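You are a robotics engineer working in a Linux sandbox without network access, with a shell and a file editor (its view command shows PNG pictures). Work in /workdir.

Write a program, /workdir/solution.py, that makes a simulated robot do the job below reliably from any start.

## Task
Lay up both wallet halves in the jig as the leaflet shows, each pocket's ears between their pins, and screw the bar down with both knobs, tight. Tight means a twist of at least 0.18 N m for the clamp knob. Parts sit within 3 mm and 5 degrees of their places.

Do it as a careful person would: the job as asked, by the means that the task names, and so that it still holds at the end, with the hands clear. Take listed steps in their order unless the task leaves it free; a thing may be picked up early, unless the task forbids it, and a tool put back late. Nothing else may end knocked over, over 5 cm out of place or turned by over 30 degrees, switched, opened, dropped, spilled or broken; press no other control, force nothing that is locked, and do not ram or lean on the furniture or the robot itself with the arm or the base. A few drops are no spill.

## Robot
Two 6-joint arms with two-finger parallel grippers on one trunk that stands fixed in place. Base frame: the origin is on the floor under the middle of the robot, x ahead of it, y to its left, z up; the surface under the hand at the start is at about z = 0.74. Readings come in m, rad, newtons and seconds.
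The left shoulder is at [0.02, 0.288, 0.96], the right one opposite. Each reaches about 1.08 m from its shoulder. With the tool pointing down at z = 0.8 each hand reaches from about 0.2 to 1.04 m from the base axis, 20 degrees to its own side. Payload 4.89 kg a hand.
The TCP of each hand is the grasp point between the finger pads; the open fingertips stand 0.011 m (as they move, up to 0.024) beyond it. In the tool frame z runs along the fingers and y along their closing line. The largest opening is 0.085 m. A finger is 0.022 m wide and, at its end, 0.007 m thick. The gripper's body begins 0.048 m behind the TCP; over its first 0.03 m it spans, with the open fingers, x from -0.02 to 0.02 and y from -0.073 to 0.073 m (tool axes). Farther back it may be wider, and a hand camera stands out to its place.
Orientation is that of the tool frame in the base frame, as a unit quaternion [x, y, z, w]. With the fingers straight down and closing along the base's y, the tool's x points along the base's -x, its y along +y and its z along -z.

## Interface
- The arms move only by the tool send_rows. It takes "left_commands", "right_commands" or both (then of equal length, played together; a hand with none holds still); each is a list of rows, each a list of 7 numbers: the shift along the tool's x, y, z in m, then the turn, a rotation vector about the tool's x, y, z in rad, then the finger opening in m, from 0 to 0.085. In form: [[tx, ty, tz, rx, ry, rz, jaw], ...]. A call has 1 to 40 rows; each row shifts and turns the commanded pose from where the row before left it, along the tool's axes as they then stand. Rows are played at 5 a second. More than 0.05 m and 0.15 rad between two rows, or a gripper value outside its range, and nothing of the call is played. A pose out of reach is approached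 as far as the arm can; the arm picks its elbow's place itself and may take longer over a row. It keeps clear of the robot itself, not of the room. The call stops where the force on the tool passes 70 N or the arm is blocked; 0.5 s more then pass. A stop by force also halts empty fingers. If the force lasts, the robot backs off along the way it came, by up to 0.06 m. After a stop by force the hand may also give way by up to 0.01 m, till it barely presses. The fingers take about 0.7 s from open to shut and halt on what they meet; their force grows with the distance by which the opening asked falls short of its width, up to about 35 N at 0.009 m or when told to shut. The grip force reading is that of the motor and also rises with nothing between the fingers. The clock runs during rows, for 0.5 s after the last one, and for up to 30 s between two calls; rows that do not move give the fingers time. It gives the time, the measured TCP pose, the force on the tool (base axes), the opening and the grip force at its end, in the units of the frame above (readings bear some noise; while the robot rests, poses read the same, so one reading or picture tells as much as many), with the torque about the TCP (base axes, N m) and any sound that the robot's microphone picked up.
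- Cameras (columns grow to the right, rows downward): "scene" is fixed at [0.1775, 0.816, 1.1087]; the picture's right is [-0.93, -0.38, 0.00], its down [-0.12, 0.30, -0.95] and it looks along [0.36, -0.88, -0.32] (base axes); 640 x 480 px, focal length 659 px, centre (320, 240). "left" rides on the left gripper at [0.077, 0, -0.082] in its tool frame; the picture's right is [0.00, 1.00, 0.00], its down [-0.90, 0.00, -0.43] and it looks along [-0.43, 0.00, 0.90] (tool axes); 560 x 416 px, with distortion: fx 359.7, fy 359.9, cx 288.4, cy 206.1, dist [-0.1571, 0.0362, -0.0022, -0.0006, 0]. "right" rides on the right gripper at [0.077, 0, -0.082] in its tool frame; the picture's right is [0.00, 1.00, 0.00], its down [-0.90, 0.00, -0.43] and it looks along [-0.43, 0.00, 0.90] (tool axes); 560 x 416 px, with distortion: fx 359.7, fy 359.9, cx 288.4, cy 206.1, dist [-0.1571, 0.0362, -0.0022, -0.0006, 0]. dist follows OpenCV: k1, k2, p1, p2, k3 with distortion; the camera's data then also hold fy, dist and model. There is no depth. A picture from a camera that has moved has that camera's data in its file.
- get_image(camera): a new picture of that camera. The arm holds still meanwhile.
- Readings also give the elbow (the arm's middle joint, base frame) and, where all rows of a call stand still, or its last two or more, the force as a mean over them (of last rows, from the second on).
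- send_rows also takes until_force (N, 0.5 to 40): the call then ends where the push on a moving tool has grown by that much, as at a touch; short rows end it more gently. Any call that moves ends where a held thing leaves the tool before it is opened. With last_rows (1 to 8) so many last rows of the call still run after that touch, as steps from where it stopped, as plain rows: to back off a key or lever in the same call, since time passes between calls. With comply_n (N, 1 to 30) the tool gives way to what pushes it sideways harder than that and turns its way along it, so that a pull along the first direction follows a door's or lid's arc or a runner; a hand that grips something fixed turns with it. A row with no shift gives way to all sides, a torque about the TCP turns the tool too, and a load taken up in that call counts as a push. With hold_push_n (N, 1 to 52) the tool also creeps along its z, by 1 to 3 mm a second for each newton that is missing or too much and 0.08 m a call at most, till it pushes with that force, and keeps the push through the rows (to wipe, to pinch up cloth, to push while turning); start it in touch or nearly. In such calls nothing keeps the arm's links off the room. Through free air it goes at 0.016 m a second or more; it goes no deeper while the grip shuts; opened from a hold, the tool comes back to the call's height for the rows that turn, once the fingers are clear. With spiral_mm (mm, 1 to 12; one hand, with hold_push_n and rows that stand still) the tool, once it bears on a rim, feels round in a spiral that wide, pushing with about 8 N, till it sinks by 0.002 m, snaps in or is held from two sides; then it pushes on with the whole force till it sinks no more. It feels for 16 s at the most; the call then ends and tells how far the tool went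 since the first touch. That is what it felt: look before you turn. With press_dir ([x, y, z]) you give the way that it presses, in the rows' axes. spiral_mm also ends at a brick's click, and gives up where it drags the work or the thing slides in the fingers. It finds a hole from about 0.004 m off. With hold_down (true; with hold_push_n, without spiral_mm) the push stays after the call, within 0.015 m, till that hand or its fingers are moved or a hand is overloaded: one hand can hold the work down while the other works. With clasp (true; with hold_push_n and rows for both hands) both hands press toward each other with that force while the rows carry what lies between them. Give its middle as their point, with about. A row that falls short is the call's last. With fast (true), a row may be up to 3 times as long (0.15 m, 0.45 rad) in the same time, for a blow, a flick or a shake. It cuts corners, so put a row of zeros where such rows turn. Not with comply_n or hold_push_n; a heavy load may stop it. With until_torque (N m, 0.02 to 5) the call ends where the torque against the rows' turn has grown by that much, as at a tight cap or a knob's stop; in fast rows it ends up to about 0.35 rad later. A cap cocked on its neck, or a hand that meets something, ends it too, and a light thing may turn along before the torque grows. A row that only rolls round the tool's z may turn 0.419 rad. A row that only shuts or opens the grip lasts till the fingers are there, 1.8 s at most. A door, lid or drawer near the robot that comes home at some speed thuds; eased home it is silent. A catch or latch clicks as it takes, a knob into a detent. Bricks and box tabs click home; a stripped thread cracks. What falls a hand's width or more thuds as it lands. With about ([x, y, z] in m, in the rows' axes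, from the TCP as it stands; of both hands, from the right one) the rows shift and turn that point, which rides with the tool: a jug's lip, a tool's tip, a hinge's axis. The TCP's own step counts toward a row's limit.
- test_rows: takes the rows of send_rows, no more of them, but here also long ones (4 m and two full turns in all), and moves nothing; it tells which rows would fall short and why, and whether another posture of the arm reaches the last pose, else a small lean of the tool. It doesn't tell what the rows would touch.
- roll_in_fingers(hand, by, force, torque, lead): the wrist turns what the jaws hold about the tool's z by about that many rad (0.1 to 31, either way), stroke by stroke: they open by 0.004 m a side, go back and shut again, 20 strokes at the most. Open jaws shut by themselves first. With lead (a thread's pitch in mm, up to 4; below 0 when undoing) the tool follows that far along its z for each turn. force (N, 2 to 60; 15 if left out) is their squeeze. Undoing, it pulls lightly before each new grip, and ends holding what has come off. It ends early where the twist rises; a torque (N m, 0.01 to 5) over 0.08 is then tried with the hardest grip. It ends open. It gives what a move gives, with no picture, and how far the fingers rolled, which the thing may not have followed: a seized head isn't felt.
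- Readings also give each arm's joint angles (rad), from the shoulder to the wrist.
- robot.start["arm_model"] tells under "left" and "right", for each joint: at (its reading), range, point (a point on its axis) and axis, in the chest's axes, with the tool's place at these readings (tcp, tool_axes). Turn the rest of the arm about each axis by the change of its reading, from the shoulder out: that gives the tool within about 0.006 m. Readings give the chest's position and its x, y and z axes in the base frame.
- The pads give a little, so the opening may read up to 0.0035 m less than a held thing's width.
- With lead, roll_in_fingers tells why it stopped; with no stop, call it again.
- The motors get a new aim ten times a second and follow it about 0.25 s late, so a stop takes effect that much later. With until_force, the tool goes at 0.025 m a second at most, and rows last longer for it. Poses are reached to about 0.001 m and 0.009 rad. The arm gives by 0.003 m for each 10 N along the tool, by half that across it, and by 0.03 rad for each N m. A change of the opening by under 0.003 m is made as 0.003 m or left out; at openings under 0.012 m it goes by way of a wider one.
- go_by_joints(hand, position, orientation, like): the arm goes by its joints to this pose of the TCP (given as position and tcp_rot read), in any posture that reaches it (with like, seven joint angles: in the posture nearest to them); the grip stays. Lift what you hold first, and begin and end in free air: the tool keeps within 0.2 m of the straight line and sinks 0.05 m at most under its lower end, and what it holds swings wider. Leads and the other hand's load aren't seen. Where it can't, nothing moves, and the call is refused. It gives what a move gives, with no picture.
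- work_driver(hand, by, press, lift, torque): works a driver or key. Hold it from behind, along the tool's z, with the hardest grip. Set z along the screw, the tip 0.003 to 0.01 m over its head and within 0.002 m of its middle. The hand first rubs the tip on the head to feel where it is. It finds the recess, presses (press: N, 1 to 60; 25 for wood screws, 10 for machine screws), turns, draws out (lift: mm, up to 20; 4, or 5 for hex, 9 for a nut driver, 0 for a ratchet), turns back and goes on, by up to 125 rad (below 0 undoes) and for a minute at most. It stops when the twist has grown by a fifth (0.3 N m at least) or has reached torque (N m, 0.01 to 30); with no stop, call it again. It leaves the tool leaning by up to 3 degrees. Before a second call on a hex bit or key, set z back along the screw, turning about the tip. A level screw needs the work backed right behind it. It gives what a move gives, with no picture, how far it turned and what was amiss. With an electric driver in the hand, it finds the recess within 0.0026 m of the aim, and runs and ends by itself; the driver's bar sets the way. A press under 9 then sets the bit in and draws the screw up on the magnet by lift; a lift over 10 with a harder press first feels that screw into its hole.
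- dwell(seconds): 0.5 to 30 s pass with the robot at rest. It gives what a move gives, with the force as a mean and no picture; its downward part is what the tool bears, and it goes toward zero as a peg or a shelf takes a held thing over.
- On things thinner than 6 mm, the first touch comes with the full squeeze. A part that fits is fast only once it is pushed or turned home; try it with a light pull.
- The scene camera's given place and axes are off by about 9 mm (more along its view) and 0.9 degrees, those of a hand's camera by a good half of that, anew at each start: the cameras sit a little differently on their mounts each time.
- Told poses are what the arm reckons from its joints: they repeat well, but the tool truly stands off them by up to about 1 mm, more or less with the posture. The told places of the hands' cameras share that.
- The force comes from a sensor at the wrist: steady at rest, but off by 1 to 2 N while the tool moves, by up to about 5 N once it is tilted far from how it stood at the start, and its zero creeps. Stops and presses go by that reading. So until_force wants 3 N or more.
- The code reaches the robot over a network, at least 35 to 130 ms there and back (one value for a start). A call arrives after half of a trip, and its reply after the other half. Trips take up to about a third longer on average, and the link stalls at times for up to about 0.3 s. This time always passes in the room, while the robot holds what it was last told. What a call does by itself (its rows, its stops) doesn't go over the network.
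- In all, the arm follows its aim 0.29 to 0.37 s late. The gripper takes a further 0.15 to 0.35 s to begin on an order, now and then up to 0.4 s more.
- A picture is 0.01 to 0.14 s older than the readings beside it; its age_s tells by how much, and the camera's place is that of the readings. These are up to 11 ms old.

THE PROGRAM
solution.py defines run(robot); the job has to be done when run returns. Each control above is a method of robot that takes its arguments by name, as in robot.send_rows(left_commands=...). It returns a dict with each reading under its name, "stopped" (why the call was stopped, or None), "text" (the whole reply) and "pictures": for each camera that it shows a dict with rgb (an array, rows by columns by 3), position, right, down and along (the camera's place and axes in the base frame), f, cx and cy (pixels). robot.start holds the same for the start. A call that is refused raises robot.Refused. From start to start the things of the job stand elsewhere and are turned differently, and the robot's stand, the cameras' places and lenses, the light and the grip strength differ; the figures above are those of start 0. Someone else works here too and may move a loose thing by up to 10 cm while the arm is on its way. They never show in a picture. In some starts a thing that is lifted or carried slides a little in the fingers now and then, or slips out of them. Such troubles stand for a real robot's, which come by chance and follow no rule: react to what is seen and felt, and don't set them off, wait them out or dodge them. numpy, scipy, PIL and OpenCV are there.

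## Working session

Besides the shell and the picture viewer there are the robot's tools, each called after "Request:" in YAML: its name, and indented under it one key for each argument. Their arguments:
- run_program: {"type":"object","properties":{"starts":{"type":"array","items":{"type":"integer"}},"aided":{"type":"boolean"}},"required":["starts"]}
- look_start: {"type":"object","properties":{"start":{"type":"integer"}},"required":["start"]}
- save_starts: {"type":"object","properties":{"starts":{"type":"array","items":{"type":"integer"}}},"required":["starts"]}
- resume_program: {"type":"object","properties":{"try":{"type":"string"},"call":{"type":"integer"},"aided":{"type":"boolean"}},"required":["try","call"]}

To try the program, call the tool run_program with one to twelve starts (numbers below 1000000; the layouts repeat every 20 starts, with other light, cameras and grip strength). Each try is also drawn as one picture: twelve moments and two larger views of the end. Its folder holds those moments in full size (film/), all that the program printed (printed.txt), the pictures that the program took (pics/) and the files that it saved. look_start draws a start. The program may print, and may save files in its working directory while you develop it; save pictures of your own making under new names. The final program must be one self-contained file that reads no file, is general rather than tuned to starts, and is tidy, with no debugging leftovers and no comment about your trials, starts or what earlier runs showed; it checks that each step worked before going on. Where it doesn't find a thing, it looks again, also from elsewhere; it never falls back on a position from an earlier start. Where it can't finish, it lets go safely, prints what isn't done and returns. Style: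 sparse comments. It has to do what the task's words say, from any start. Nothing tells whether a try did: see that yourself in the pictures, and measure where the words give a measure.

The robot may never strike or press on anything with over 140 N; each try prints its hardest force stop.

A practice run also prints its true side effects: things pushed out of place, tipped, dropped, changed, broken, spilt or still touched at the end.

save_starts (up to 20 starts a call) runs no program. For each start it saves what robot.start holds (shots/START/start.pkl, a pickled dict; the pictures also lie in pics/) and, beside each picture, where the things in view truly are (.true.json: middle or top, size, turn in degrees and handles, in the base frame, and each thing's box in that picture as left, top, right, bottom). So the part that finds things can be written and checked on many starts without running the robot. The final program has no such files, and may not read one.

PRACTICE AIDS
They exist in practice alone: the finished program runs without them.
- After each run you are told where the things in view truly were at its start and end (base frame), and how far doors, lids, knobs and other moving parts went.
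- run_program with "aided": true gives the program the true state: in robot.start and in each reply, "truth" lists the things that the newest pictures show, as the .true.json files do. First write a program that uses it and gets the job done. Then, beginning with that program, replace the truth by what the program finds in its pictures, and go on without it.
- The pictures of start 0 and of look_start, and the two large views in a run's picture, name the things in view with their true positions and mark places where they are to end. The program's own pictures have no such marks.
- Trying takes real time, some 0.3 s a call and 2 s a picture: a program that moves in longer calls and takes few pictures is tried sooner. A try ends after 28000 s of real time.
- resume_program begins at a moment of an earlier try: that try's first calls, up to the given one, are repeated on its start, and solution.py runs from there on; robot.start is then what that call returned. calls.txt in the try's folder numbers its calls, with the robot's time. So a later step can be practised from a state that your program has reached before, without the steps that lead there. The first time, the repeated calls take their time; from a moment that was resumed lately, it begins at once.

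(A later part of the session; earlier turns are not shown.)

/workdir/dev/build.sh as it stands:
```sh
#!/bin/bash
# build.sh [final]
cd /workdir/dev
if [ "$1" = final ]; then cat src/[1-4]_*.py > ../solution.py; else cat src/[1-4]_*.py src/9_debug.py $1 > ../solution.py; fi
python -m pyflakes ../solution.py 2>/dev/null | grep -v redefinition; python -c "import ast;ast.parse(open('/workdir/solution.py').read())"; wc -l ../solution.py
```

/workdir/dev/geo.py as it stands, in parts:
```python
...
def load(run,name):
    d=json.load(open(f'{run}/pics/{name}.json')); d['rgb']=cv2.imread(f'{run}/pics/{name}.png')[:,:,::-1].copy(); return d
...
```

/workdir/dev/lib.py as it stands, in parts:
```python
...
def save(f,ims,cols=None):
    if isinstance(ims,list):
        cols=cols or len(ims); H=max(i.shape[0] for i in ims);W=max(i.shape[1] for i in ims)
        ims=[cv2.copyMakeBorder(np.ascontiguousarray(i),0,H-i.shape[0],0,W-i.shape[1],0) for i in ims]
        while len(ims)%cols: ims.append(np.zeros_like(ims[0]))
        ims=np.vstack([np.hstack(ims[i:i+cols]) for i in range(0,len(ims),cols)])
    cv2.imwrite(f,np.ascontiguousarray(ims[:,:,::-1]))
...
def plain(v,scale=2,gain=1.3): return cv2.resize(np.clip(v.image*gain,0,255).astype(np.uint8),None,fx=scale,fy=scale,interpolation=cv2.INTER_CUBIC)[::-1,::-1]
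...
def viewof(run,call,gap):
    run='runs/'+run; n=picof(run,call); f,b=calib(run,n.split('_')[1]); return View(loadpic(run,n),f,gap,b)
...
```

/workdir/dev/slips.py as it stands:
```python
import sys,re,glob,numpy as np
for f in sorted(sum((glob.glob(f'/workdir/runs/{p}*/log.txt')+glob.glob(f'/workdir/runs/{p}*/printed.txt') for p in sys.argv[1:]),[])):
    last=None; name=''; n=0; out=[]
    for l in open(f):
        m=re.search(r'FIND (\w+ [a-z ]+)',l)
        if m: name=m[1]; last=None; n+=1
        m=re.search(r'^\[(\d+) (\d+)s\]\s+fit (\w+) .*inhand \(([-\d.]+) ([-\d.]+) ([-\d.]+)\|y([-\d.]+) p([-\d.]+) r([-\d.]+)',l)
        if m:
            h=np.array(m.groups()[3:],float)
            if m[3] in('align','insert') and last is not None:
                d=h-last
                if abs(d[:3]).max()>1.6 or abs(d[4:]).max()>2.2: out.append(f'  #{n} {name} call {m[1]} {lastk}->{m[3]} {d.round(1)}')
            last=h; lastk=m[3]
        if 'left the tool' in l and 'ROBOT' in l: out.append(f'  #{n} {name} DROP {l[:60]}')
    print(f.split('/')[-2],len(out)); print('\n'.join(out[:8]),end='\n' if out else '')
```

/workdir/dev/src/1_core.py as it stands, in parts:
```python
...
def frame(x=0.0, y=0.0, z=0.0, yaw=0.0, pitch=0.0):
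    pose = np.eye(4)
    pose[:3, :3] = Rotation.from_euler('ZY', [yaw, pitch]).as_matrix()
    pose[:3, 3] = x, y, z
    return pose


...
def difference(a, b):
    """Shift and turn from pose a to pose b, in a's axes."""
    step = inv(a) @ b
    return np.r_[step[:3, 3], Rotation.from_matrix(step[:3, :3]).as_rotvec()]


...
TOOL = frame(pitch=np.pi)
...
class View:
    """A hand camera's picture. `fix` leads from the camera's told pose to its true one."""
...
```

```bash
cd /workdir; awk -F'[][ ]' '$2>=116 && $2<=152' runs/026_start85/log.txt | cut -c1-260; echo;  awk -F'[][ ]' '$2>=250 && $2<=275' runs/026_start88/log.txt | cut -c1-260; python dev/slips.py 026 | grep -v " 0$"; cd dev; cat > t19.py <<'E'
from ds import *
run='026_start85'
calls=[int(l.split()[0]) for l in open(f'../runs/{run}/calls.txt') if l.split()[-1]=='get_image' and 116<=int(l.split()[0])<=137]
print(calls)
save('m.png',[plain(viewof(run,c,.085),1) for c in calls],4)
E
python t19.py
```

```text
[121 247s]   fit find (369.8 239.1 758.0|y-3.53 p0.00 r0.00) q0.95/103 inhand (-34.7 0.7 -88.3|y0.02 p0.04 r0.05)   TRUE err [ 0.8 -0.9 -0.2] yaw -94.0 tilt 0
[121 247s] FIND left natural pocket (369.8 239.1 758.0|y-3.53 p0.00 r-0.00) q0.95/103   TRUE err [ 0.8 -0.9 -0.2] yaw -94.0 tilt 0
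[124 252s]   fit take (369.7 239.4 758.0|y-3.57 p0.00 r-0.00) q0.83/85 inhand (-34.2 0.2 -8.0|y-0.01 p0.05 r0.07)   TRUE err [ 0.7 -0.6 -0.2] yaw -94.0 tilt 0
[125 254s] TROUBLE the natural pocket is not in the fingers
[129 262s] JIG True (525.6 19.1 740.0|y0.10 p-0.00 r0.00) best q0.87   TRUE err [ 0.6 -0.9  0. ] yaw -90.0 tilt 0
[133 277s]   fit find (369.1 235.1 758.0|y-4.19 p0.00 r-0.00) q0.98/107 inhand (-34.2 0.4 -87.8|y0.01 p0.04 r0.01)   TRUE err [ 0.1 -0.9 -0.2] yaw -94.0 tilt 0
[133 277s] FIND left natural pocket (369.1 235.1 758.0|y-4.19 p0.00 r-0.00) q0.98/107   TRUE err [ 0.1 -0.9 -0.2] yaw -94.0 tilt 0
[136 282s]   fit take (369.2 235.3 758.0|y-4.23 p0.00 r-0.00) q0.86/88 inhand (-34.1 0.3 -8.9|y-0.03 p0.04 r0.00)   TRUE err [ 0.2 -0.7 -0.2] yaw -94.0 tilt 0
[137 284s] TROUBLE the natural pocket is not in the fingers
[141 292s] JIG True (525.6 19.1 740.0|y-0.01 p0.00 r0.00) best q0.84   TRUE err [ 0.6 -0.9  0. ] yaw -90.0 tilt 0
[145 306s]   fit find (368.9 231.0 758.0|y-4.65 p0.00 r-0.00) q0.98/107 inhand (-34.9 0.7 -88.4|y-0.05 p-0.06 r0.13)   TRUE err [ 0.9 -1.  -0.2] yaw -95.0 tilt 0
[145 306s] FIND left natural pocket (368.9 231.0 758.0|y-4.65 p0.00 r-0.00) q0.98/107   TRUE err [ 0.9 -1.  -0.2] yaw -95.0 tilt 0
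[148 312s]   fit take (368.8 231.2 758.0|y-4.66 p0.00 r-0.00) q0.84/84 inhand (-34.6 0.3 -8.4|y-0.08 p-0.06 r0.10)   TRUE err [ 0.8 -0.8 -0.2] yaw -95.0 tilt 0
[149 314s] TROUBLE the natural pocket is not in the fingers

[255 460s]   fit find (814.0 -292.6 749.0|y90.81 p-0.00 r-0.00) q1.00/126 inhand (53.7 -1.0 -106.2|y0.28 p-0.09 r-0.17)   TRUE err [-1.  -0.6 -0. ] yaw -89.0 tilt 0
[255 460s] FIND right clamp bar (814.0 -292.6 749.0|y90.81 p-0.00 r0.00) q1.00/126   TRUE err [-1.  -0.6 -0. ] yaw -89.0 tilt 0
[258 465s]   fit take (814.2 -292.5 749.0|y90.80 p-0.00 r0.00) q0.97/73 inhand (53.7 0.2 -27.6|y0.29 p-0.09 r-0.17)   TRUE err [-0.8 -0.5 -0. ] yaw -89.0 tilt 0
[260 469s]   ROBOT send_rows ['stopped in row 9 (right hand): the held thing left the tool; the commanded pose is now the measured one'] [0.8151, -0.3467, 0.8584] [-0.5, -0.2, 0.2] 0.0147
[260 469s] TROUBLE the clamp bar is not in the fingers
[264 477s] JIG True (723.7 19.3 740.0|y-0.10 p0.00 r0.00) best q0.92   TRUE err [-1.3 -0.7  0. ] yaw -90.0 tilt 0
[270 493s]   fit find (814.3 -298.8 749.0|y89.54 p-0.00 r-0.00) q1.00/126 inhand (54.1 -0.1 -107.1|y0.28 p0.05 r0.16)   TRUE err [-0.7 -0.8 -0. ] yaw -90.0 tilt 0
[270 493s] FIND right clamp bar (814.3 -298.8 749.0|y89.54 p-0.00 r0.00) q1.00/126   TRUE err [-0.7 -0.8 -0. ] yaw -90.0 tilt 0
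[273 498s]   fit take (814.3 -298.8 749.0|y89.55 p-0.00 r0.00) q0.93/74 inhand (53.0 -0.3 -27.7|y0.30 p0.02 r0.14)   TRUE err [-0.7 -0.8 -0. ] yaw -90.0 tilt 0
026_start83 2
  #3 left tan pocket  call 84 take->align [-0.5  1.  -3.   0.4 -3.8  0.8]
  #5 left natural pocket  call 130 take->align [-0.1 -0.3 -2.3  0.1 -2.4 -0.5]
026_start84 1
  #4 right tan pocket  call 106 take->align [ 0.1 -0.1 -2.8  0.  -3.4 -0.4]
026_start85 2
  #9 left natural pocket  DROP [173 373s]   ROBOT send_rows ['stopped in row 1 (left hand):
  #10 left natural pocket  DROP [185 405s]   ROBOT send_rows ['stopped in row 1 (left hand):
026_start88 6
  #5 left natural pocket  call 128 take->align [ 0.1  0.  -2.7 -0.1 -3.7 -0.4]
  #7 left tan pocket  call 174 take->align [-0.3  0.8 -1.6  0.1 -1.8  0.1]
  #8 right tan pocket  call 196 take->align [ 0.  -0.4 -1.6 -0.1 -1.7 -0.5]
  #11 right clamp bar  DROP [260 469s]   ROBOT send_rows ['stopped in row 9 (right hand)
  #14 right knob  call 334 take->align [-2.6  0.   2.7 -6.8  1.8 -0.2]
  #14 right knob  call 336 align->align [ 2.3  0.  -2.2 -0.2 -2.2  0.2]
026_start89 1
  #11 right clamp bar  call 265 take->align [-0.3  0.  -3.   0.   2.6  0. ]
[119, 121, 124, 129, 131, 133, 136]
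```

View /workdir/dev/m.png

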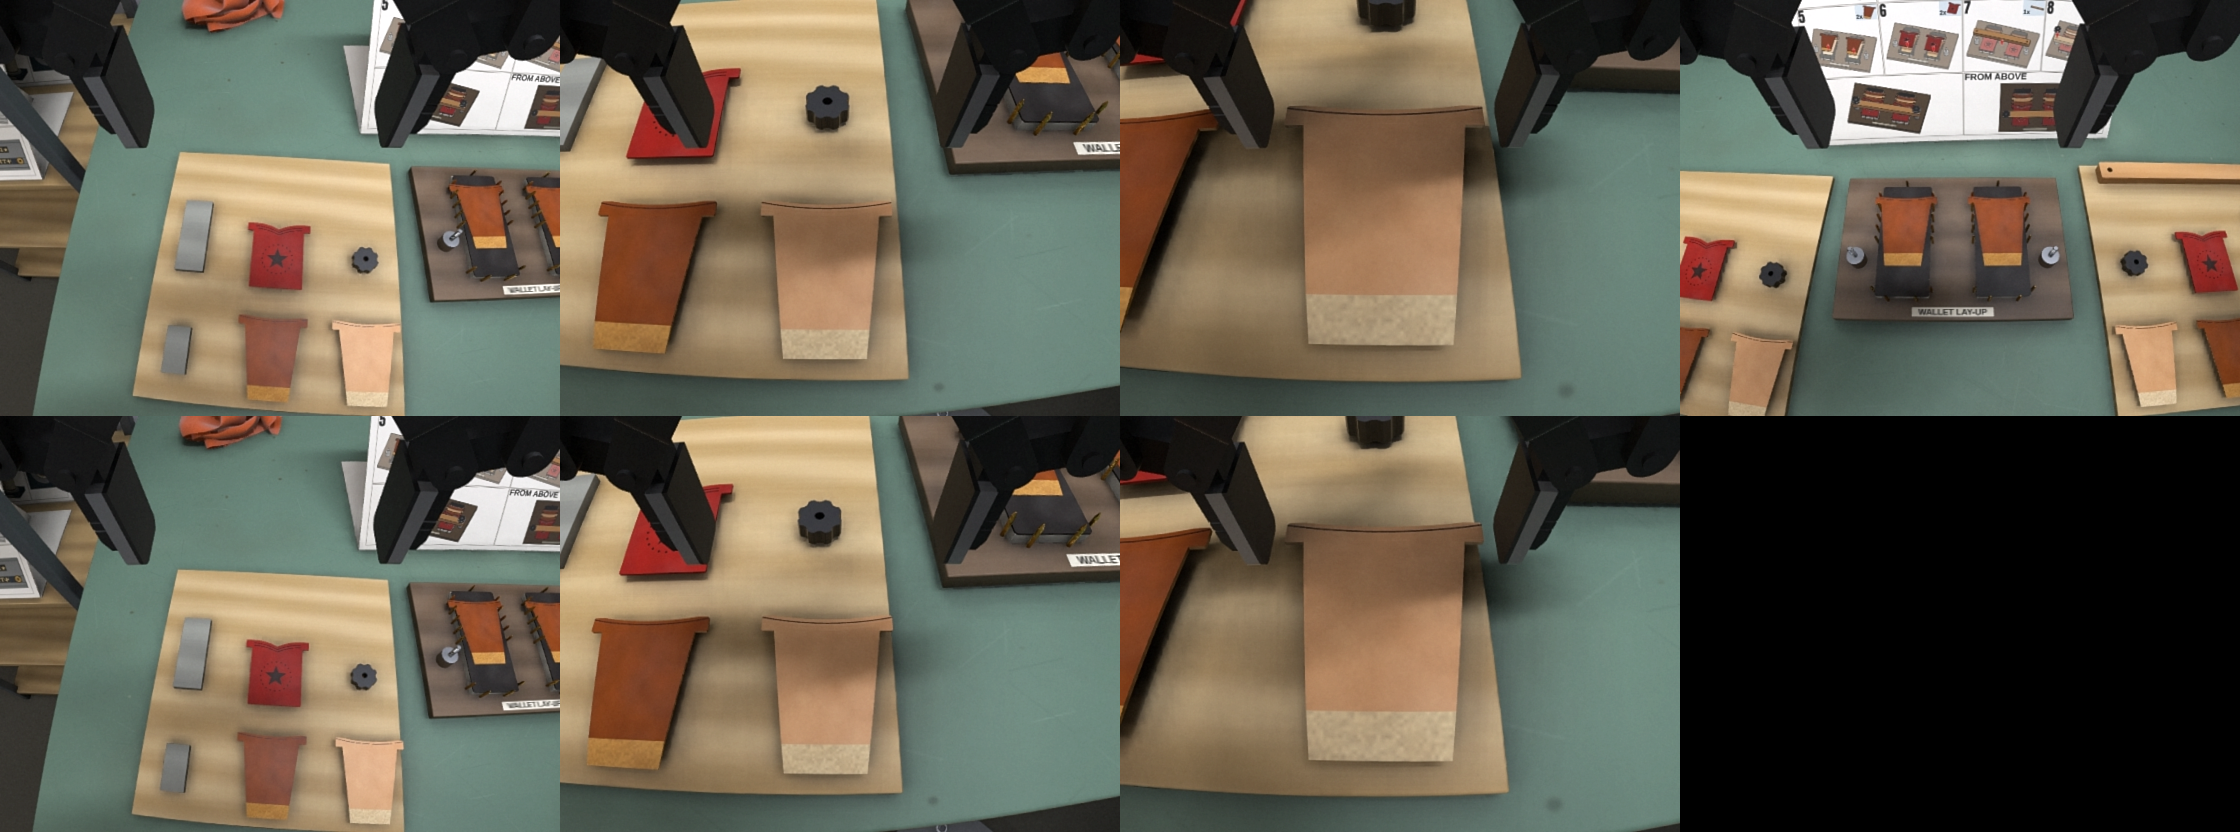

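```bash
cd /workdir/dev; cat > x7.py <<'E'

def run(robot):
    r = robot.start
    def p(r): print(r['t'], r['left_position'], r['left_force'], r['left_ft_torque'], r['left_finger_gap'], r['left_gripper_force'], r['stopped'])
    p(r)
    r = robot.send_rows(left_commands=[[0,0,0,0,0,0,.066]]); p(r)
    r = robot.get_image(camera='left'); p(r)
    r = robot.dwell(seconds=1); p(r)
    r = robot.send_rows(left_commands=[[0,0,-.002,0,0,0,.066]]); p(r)
    r = robot.dwell(seconds=1); p(r)
    r = robot.get_image(camera='left'); p(r)
E
./build.sh x7.py; sed -n 122,126p ../runs/026_start85/calls.txt
```

```text
1010 ../solution.py
122 249.6 s send_rows
123 252.2 s send_rows
124 252.3 s get_image
125 254.1 s send_rows
126 255.5 s send_rows
```

Request:
resume_program:
  try: "026_start85"
  call: 124
  aided: true

```text
start 85: the program crashed; ended at 255 s after 2 calls; force stops 0; side effects: wl pocket2 is still touched; picture: runs/027_start85/film.png
truly, at the start (base frame, m): wallet jig middle [0.525, 0.02, 0.77], turned -90.0 degrees; black lining middle [0.516, 0.435, 0.759], turned -94.0 degrees; tan skived pocket middle [0.376, 0.342, 0.759], turned -94.0 degrees; natural skived pocket middle [0.369, 0.24, 0.759], turned -94.0 degrees; tan skived pocket middle [0.382, 0.444, 0.759], turned -94.0 degrees; red tooled pocket middle [0.489, 0.335, 0.759], turned -94.0 degrees; black lining middle [0.518, -0.4, 0.759], turned -90.0 degrees; tan skived pocket middle [0.384, -0.401, 0.759], turned -90.0 degrees; natural skived pocket middle [0.383, -0.197, 0.759], turned -90.0 degrees; tan skived pocket middle [0.383, -0.299, 0.759], turned -90.0 degrees; red tooled pocket middle [0.497, -0.298, 0.759], turned -90.0 degrees; clamp bar middle [0.623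, -0.297, 0.757], turned -90.0 degrees; clamp knob middle [0.483, 0.233, 0.757], turned -94.0 degrees; clamp knob middle [0.497, -0.196, 0.757], turned -90.0 degrees; parts board middle [0.477, 0.336, 0.749], turned -94.0 degrees; parts board middle [0.485, -0.298, 0.749], turned -90.0 degrees
truly, at the end (base frame, m): wallet jig middle [0.525, 0.02, 0.77], turned -90.0 degrees; black lining middle [0.527, 0.076, 0.768], turned -90.0 degrees; tan skived pocket middle [0.376, 0.342, 0.759], turned -94.0 degrees; natural skived pocket middle [0.368, 0.237, 0.761], turned -97.0 degrees; tan skived pocket middle [0.537, 0.076, 0.769], turned -90.0 degrees; red tooled pocket middle [0.489, 0.335, 0.759], turned -94.0 degrees; black lining middle [0.527, -0.036, 0.768], turned -90.0 degrees; tan skived pocket middle [0.537, -0.036, 0.769], turned -90.0 degrees; natural skived pocket middle [0.383, -0.197, 0.759], turned -90.0 degrees; tan skived pocket middle [0.383, -0.299, 0.759], turned -90.0 degrees; red tooled pocket middle [0.497, -0.298, 0.759], turned -90.0 degrees; clamp bar middle [0.623, -0.297, 0.757], turned -90.0 degrees; clamp knob middle [0.483, 0.233, 0.757], turned -94.0 degrees; clamp knob middle [0.497, -0.196, 0.757], turned -90.0 degrees; parts board middle [0.477, 0.336, 0.749], turned -94.0 degrees; parts board middle [0.485, -0.299, 0.749], turned -90.0 degrees
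252.3 [0.4006, 0.2385, 0.7719] [-0.1, -0.9, -0.2] [0.12, -0.03, 0.01] 0.0836 0.0 None
254.6 [0.4004, 0.2386, 0.7719] [0.0, -1.0, 0.3] [0.1, -0.03, 0.02] 0.0688 1.8 stopped in row 1 (left hand): the held thing left the tool; the commanded pose is now the measured one
Traceback (most recent call last):
  File "solution.py", line 1006, in run
    r = robot.get_image(camera='left'); p(r)
                                        ~^^^
  File "solution.py", line 1003, in p
    def p(r): print(r['t'], r['left_position'], r['left_force'], r['left_ft_torque'], r['left_finger_gap'], r['left_gripper_force'], r['stopped'])
                    ~^^^^^
KeyError: 't'
```

```bash
cd /workdir/dev; ls ../runs/027_start85/pics; cat > t19.py <<'E'
from ds import *
fs=sorted(glob.glob('../runs/027_start85/pics/*_left.png'))
ims=[cv2.resize(np.clip(cv2.imread(f)[::-1,::-1,::-1][0:300]*1.6,0,255).astype(np.uint8),None,fx=2.5,fy=2.5,interpolation=cv2.INTER_CUBIC) for f in fs]
save('m.png',ims,1)
E
python t19.py
```

```text
156_left.json
156_left.png
158_left.json
158_left.png
```

View /workdir/dev/m.png

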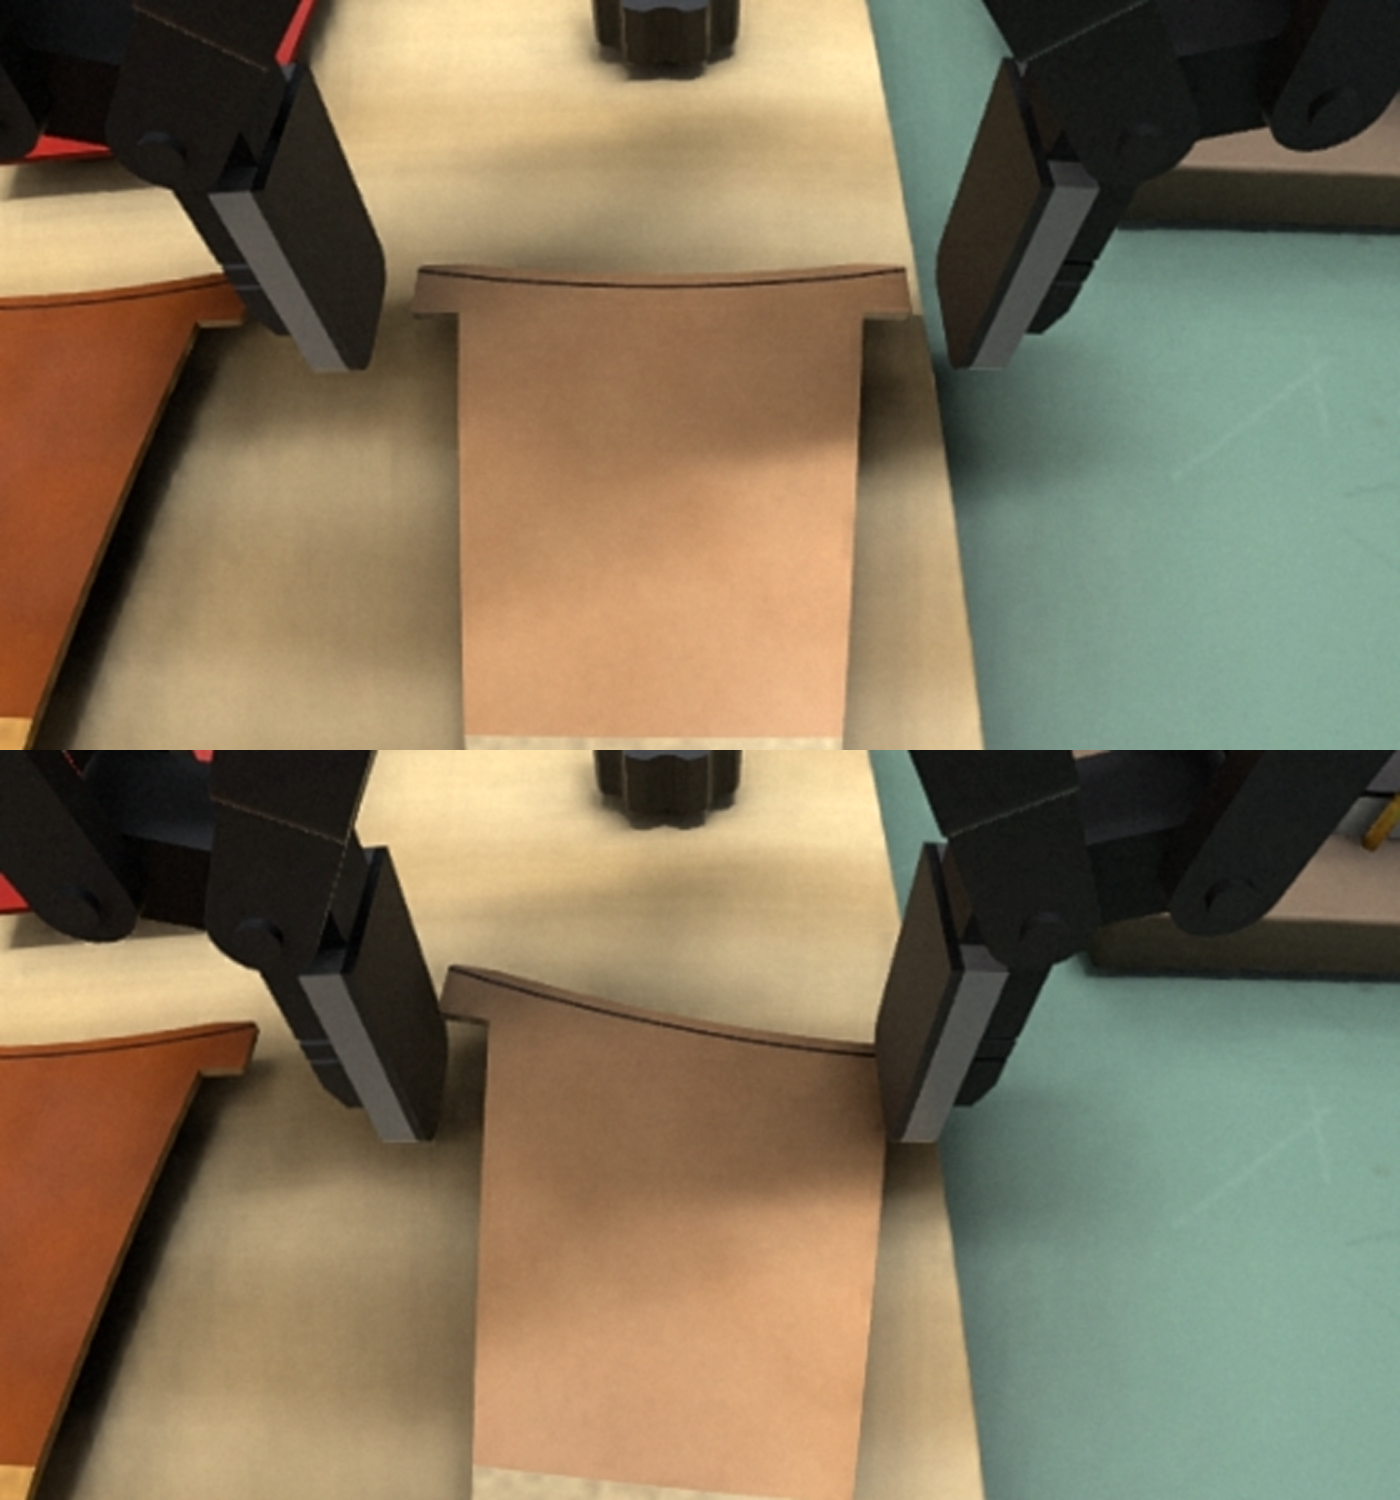

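```bash
cd /workdir/dev; cat > x7.py <<'E'

def run(robot):
    def p(r): print(r['t'], r['left_position'], r['left_force'], r['left_ft_torque'], r['left_finger_gap'], r['left_gripper_force'], r['stopped'])
    for j in (.080,.077,.074,.071,.066):
        p(robot.send_rows(left_commands=[[0,0,0,0,0,0,j]]))
        r = robot.get_image(camera='left'); print([(t['centre'], t['yaw'], t['tilt']) for t in r['truth'] if 'natural' in t['name']])
E
./build.sh x7.py
```

```text
1005 ../solution.py
```

Request:
resume_program:
  try: "026_start85"
  call: 124
  aided: true

```text
start 85: the program ran to its end; ended at 261 s after 10 calls; force stops 0; side effects: wl pocket2 is still touched; picture: runs/028_start85/film.png
truly, at the start (base frame, m): wallet jig middle [0.525, 0.02, 0.77], turned -90.0 degrees; black lining middle [0.516, 0.435, 0.759], turned -94.0 degrees; tan skived pocket middle [0.376, 0.342, 0.759], turned -94.0 degrees; natural skived pocket middle [0.369, 0.24, 0.759], turned -94.0 degrees; tan skived pocket middle [0.382, 0.444, 0.759], turned -94.0 degrees; red tooled pocket middle [0.489, 0.335, 0.759], turned -94.0 degrees; black lining middle [0.518, -0.4, 0.759], turned -90.0 degrees; tan skived pocket middle [0.384, -0.401, 0.759], turned -90.0 degrees; natural skived pocket middle [0.383, -0.197, 0.759], turned -90.0 degrees; tan skived pocket middle [0.383, -0.299, 0.759], turned -90.0 degrees; red tooled pocket middle [0.497, -0.298, 0.759], turned -90.0 degrees; clamp bar middle [0.623, -0.297, 0.757], turned -90.0 degrees; clamp knob middle [0.483, 0.233, 0.757], turned -94.0 degrees; clamp knob middle [0.497, -0.196, 0.757], turned -90.0 degrees; parts board middle [0.477, 0.336, 0.749], turned -94.0 degrees; parts board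 middle [0.485, -0.298, 0.749], turned -90.0 degrees
truly, at the end (base frame, m): wallet jig middle [0.525, 0.02, 0.77], turned -90.0 degrees; black lining middle [0.527, 0.076, 0.768], turned -90.0 degrees; tan skived pocket middle [0.376, 0.342, 0.759], turned -94.0 degrees; natural skived pocket middle [0.369, 0.235, 0.76], turned -92.0 degrees; tan skived pocket middle [0.537, 0.076, 0.769], turned -90.0 degrees; red tooled pocket middle [0.489, 0.335, 0.759], turned -94.0 degrees; black lining middle [0.527, -0.036, 0.768], turned -90.0 degrees; tan skived pocket middle [0.537, -0.036, 0.769], turned -90.0 degrees; natural skived pocket middle [0.383, -0.197, 0.759], turned -90.0 degrees; tan skived pocket middle [0.383, -0.299, 0.759], turned -90.0 degrees; red tooled pocket middle [0.497, -0.298, 0.759], turned -90.0 degrees; clamp bar middle [0.623, -0.297, 0.757], turned -90.0 degrees; clamp knob middle [0.483, 0.233, 0.757], turned -94.0 degrees; clamp knob middle [0.497, -0.196, 0.757], turned -90.0 degrees; parts board middle [0.477, 0.336, 0.749], turned -94.0 degrees; parts board middle [0.485, -0.299, 0.749], turned -90.0 degrees
254.0 [0.4004, 0.2382, 0.7721] [-0.2, -0.9, -0.4] [0.11, -0.03, 0.01] 0.0806 0.1 None
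[([0.369, 0.24, 0.759], -94.0, 0), ([0.383, -0.197, 0.759], -90.0, 0)]
255.8 [0.4004, 0.2382, 0.7721] [-0.2, -0.9, -0.4] [0.12, -0.03, 0.01] 0.0775 0.0 None
[([0.369, 0.24, 0.759], -94.0, 0), ([0.383, -0.197, 0.759], -90.0, 0)]
257.7 [0.4004, 0.2382, 0.7721] [-0.1, -1.0, -0.2] [0.13, -0.03, 0.01] 0.0745 0.0 None
[([0.369, 0.24, 0.76], -93.0, 3), ([0.383, -0.197, 0.759], -90.0, 0)]
259.5 [0.4004, 0.2382, 0.7721] [-0.2, -0.9, -0.2] [0.13, -0.04, 0.0] 0.0714 0.1 None
[([0.369, 0.238, 0.76], -93.0, 7), ([0.383, -0.197, 0.759], -90.0, 0)]
261.0 [0.4004, 0.2382, 0.7721] [-0.2, -0.7, -0.3] [0.08, -0.03, 0.02] 0.0665 0.1 None
[([0.369, 0.235, 0.76], -92.0, 12), ([0.383, -0.197, 0.759], -90.0, 0)]
```

```bash
cd /workdir/dev; cat > t20.py <<'E'
from lib import *
np.set_printoptions(suppress=True,linewidth=200)
for s in range(0,20,1):
    st=pickle.load(open(f'../shots/{s}/start.pkl','rb')); o=[]
    for a in('left','right'):
        v=View(st['pictures'][a],np.eye(4),.085)
        tool=frame(*st[a+'_position']); tool[:3,:3]=Rotation.from_quat(st[a+'_tcp_rot']).as_matrix()
        o.append((difference(tool@inv(TOOL),v.hand)*1e3).round(1))
    print(s,*o,st['left_finger_gap'])
E
python t20.py; grep -h "calibrated\|inserted\|fit insert" ../runs/026_start85/log.txt | cut -c1-170
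```

```text
0 [-1.4  0.4 -0.2 -0.1 -0.3  0.5] [ 0.9  0.6  0.5  0.3 -0.6 -0.4] 0.0851
1 [ 0.1  1.4 -0.5 -0.5 -0.7  0.8] [ 0.4 -0.9  0.4  0.3 -0.3  1. ] 0.0852
2 [ 0.4  0.9 -0.3 -1.5 -0.2 -0.6] [-0.  -1.   0.3 -0.9  0.   0.6] 0.0851
3 [-0.7  1.  -0.5  1.   1.3 -0.3] [ 0.8 -0.1  0.3  1.   1.   0.7] 0.0853
4 [-0.9 -0.5 -0.4 -0.9 -0.6  1. ] [-0.2  0.8  0.1  0.4 -1.6  0.7] 0.0851
5 [ 0.7  1.2 -0.5  0.7  1.7  1.5] [-0.4 -0.7  0.1  1.1  1.4  0.6] 0.0853
6 [ 1.1  0.7 -0.3  1.8  0.4 -1.7] [-0.6 -0.9  0.6  0.4 -0.6 -1.6] 0.0852
7 [-0.7 -1.3 -0.1 -0.3  1.7 -2.9] [-0.5  0.9  0.4  0.   0.5 -1.8] 0.0853
8 [-0.2 -1.3 -0.2  0.   1.1 -0.3] [-0.7  0.6  0.5 -0.4  0.4  0.4] 0.0853
9 [ 1.6 -0.7 -0.3 -0.2 -0.3 -0. ] [-1.5 -0.3  0.5 -1.3 -0.4  0.7] 0.0851
10 [ 0.8  0.6 -0.4 -0.1  0.6  0.2] [-0.6 -0.8  0.5  0.7  0.9  0.5] 0.0852
11 [-1.2  0.6 -0.2  1.5  0.1  0.3] [0.9 0.2 0.3 0.5 0.  0. ] 0.0853
12 [-0.4  0.8 -0.5 -3.  -0.2  0.4] [ 0.7 -1.2  0.3 -2.8  0.   0.3] 0.0852
13 [ 0.7  0.8  0.   0.6 -0.1 -0.9] [ 0.1 -0.9  0.2 -0.2 -0.8 -0.6] 0.0852
14 [ 0.5 -1.1 -0.2  0.4  0.2  0.7] [-1.   0.4  0.5  0.4  1.1  0.4] 0.0853
15 [ 0.5  1.  -0.4 -0.   0.9 -1.1] [ 0.3 -1.3 -0.1 -0.8 -1.  -1.3] 0.0851
16 [-1.   0.8 -0.2  0.1  0.  -1.6] [ 0.9 -0.3  0.2 -0.1  0.2 -1.3] 0.0852
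17 [-1.3 -0.2 -0.1 -0.4 -1.6 -1.2] [ 0.7  0.6  0.3 -0.1 -0.8  0.2] 0.0853
18 [ 1.5  0.2 -0.1  2.1 -0.3  1.2] [-0.8 -0.2  0.4  2.9 -0.9  1.6] 0.0852
19 [-1.   1.1 -0.3 -0.2 -0.6  1.1] [ 1.1  0.1  0.2 -0.3  0.1  1.1] 0.0853
[13 33s] calibrated True left [ -3.2  -0.5 -18.9   0.4   5.9  -1.8] (525.5 19.1 740.0|y0.04 p0.00 r-0.00) q0.93 [1.   0.99 1.01]   TRUE err [ 0.5 -0.9 -0. ] yaw -90.0 til
[27 70s] calibrated True right [  0.8  -4.   -7.4 -11.9  -4.5   3.3] (523.7 20.5 740.0|y-0.22 p0.00 r0.00) q0.94 [1.02 0.98 1.  ]   TRUE err [-1.3  0.5  0. ] yaw -90.0 ti
[45 105s]   fit insert (527.0 75.1 774.8|y0.03 p-0.41 r0.08) q0.88/42 inhand (22.7 0.6 -12.2|y0.29 p-0.65 r-0.70)   TRUE err [ 1.  -0.9  0.6] yaw -90.0 tilt 0
[45 105s]   inserted [0.501  0.0756 0.7931] [ 0.1 -0.5  0.1] 0.06
[67 145s]   fit insert (525.6 -34.9 774.8|y-0.07 p0.11 r0.22) q0.88/51 inhand (21.7 0.3 -12.5|y-0.42 p-0.32 r1.06)   TRUE err [-1.4  1.1 -0.4] yaw -90.0 tilt 1
[67 145s]   inserted [ 0.5051 -0.0354  0.7873] [0.9 0.  0.4] 0.06
[89 187s]   fit insert (537.0 75.7 768.2|y0.07 p0.36 r-0.23) q0.98/103 inhand (-34.1 0.3 -7.5|y0.33 p1.56 r-1.33)   TRUE err [-0.  -0.3  0. ] yaw -90.0 tilt 0
[89 187s]   inserted [0.5674 0.076  0.7824] [-0.8 -1.  -0.1] 0.0749
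[111 228s]   fit insert (535.2 -35.6 767.9|y-0.24 p-0.01 r0.15) q0.98/102 inhand (-34.9 0.2 -9.0|y0.26 p0.22 r0.52)   TRUE err [-1.8  0.4 -0.3] yaw -90.0 tilt 0
[111 228s]   inserted [ 0.5712 -0.0361  0.777 ] [0.3 0.2 0.1] 0.0749
```

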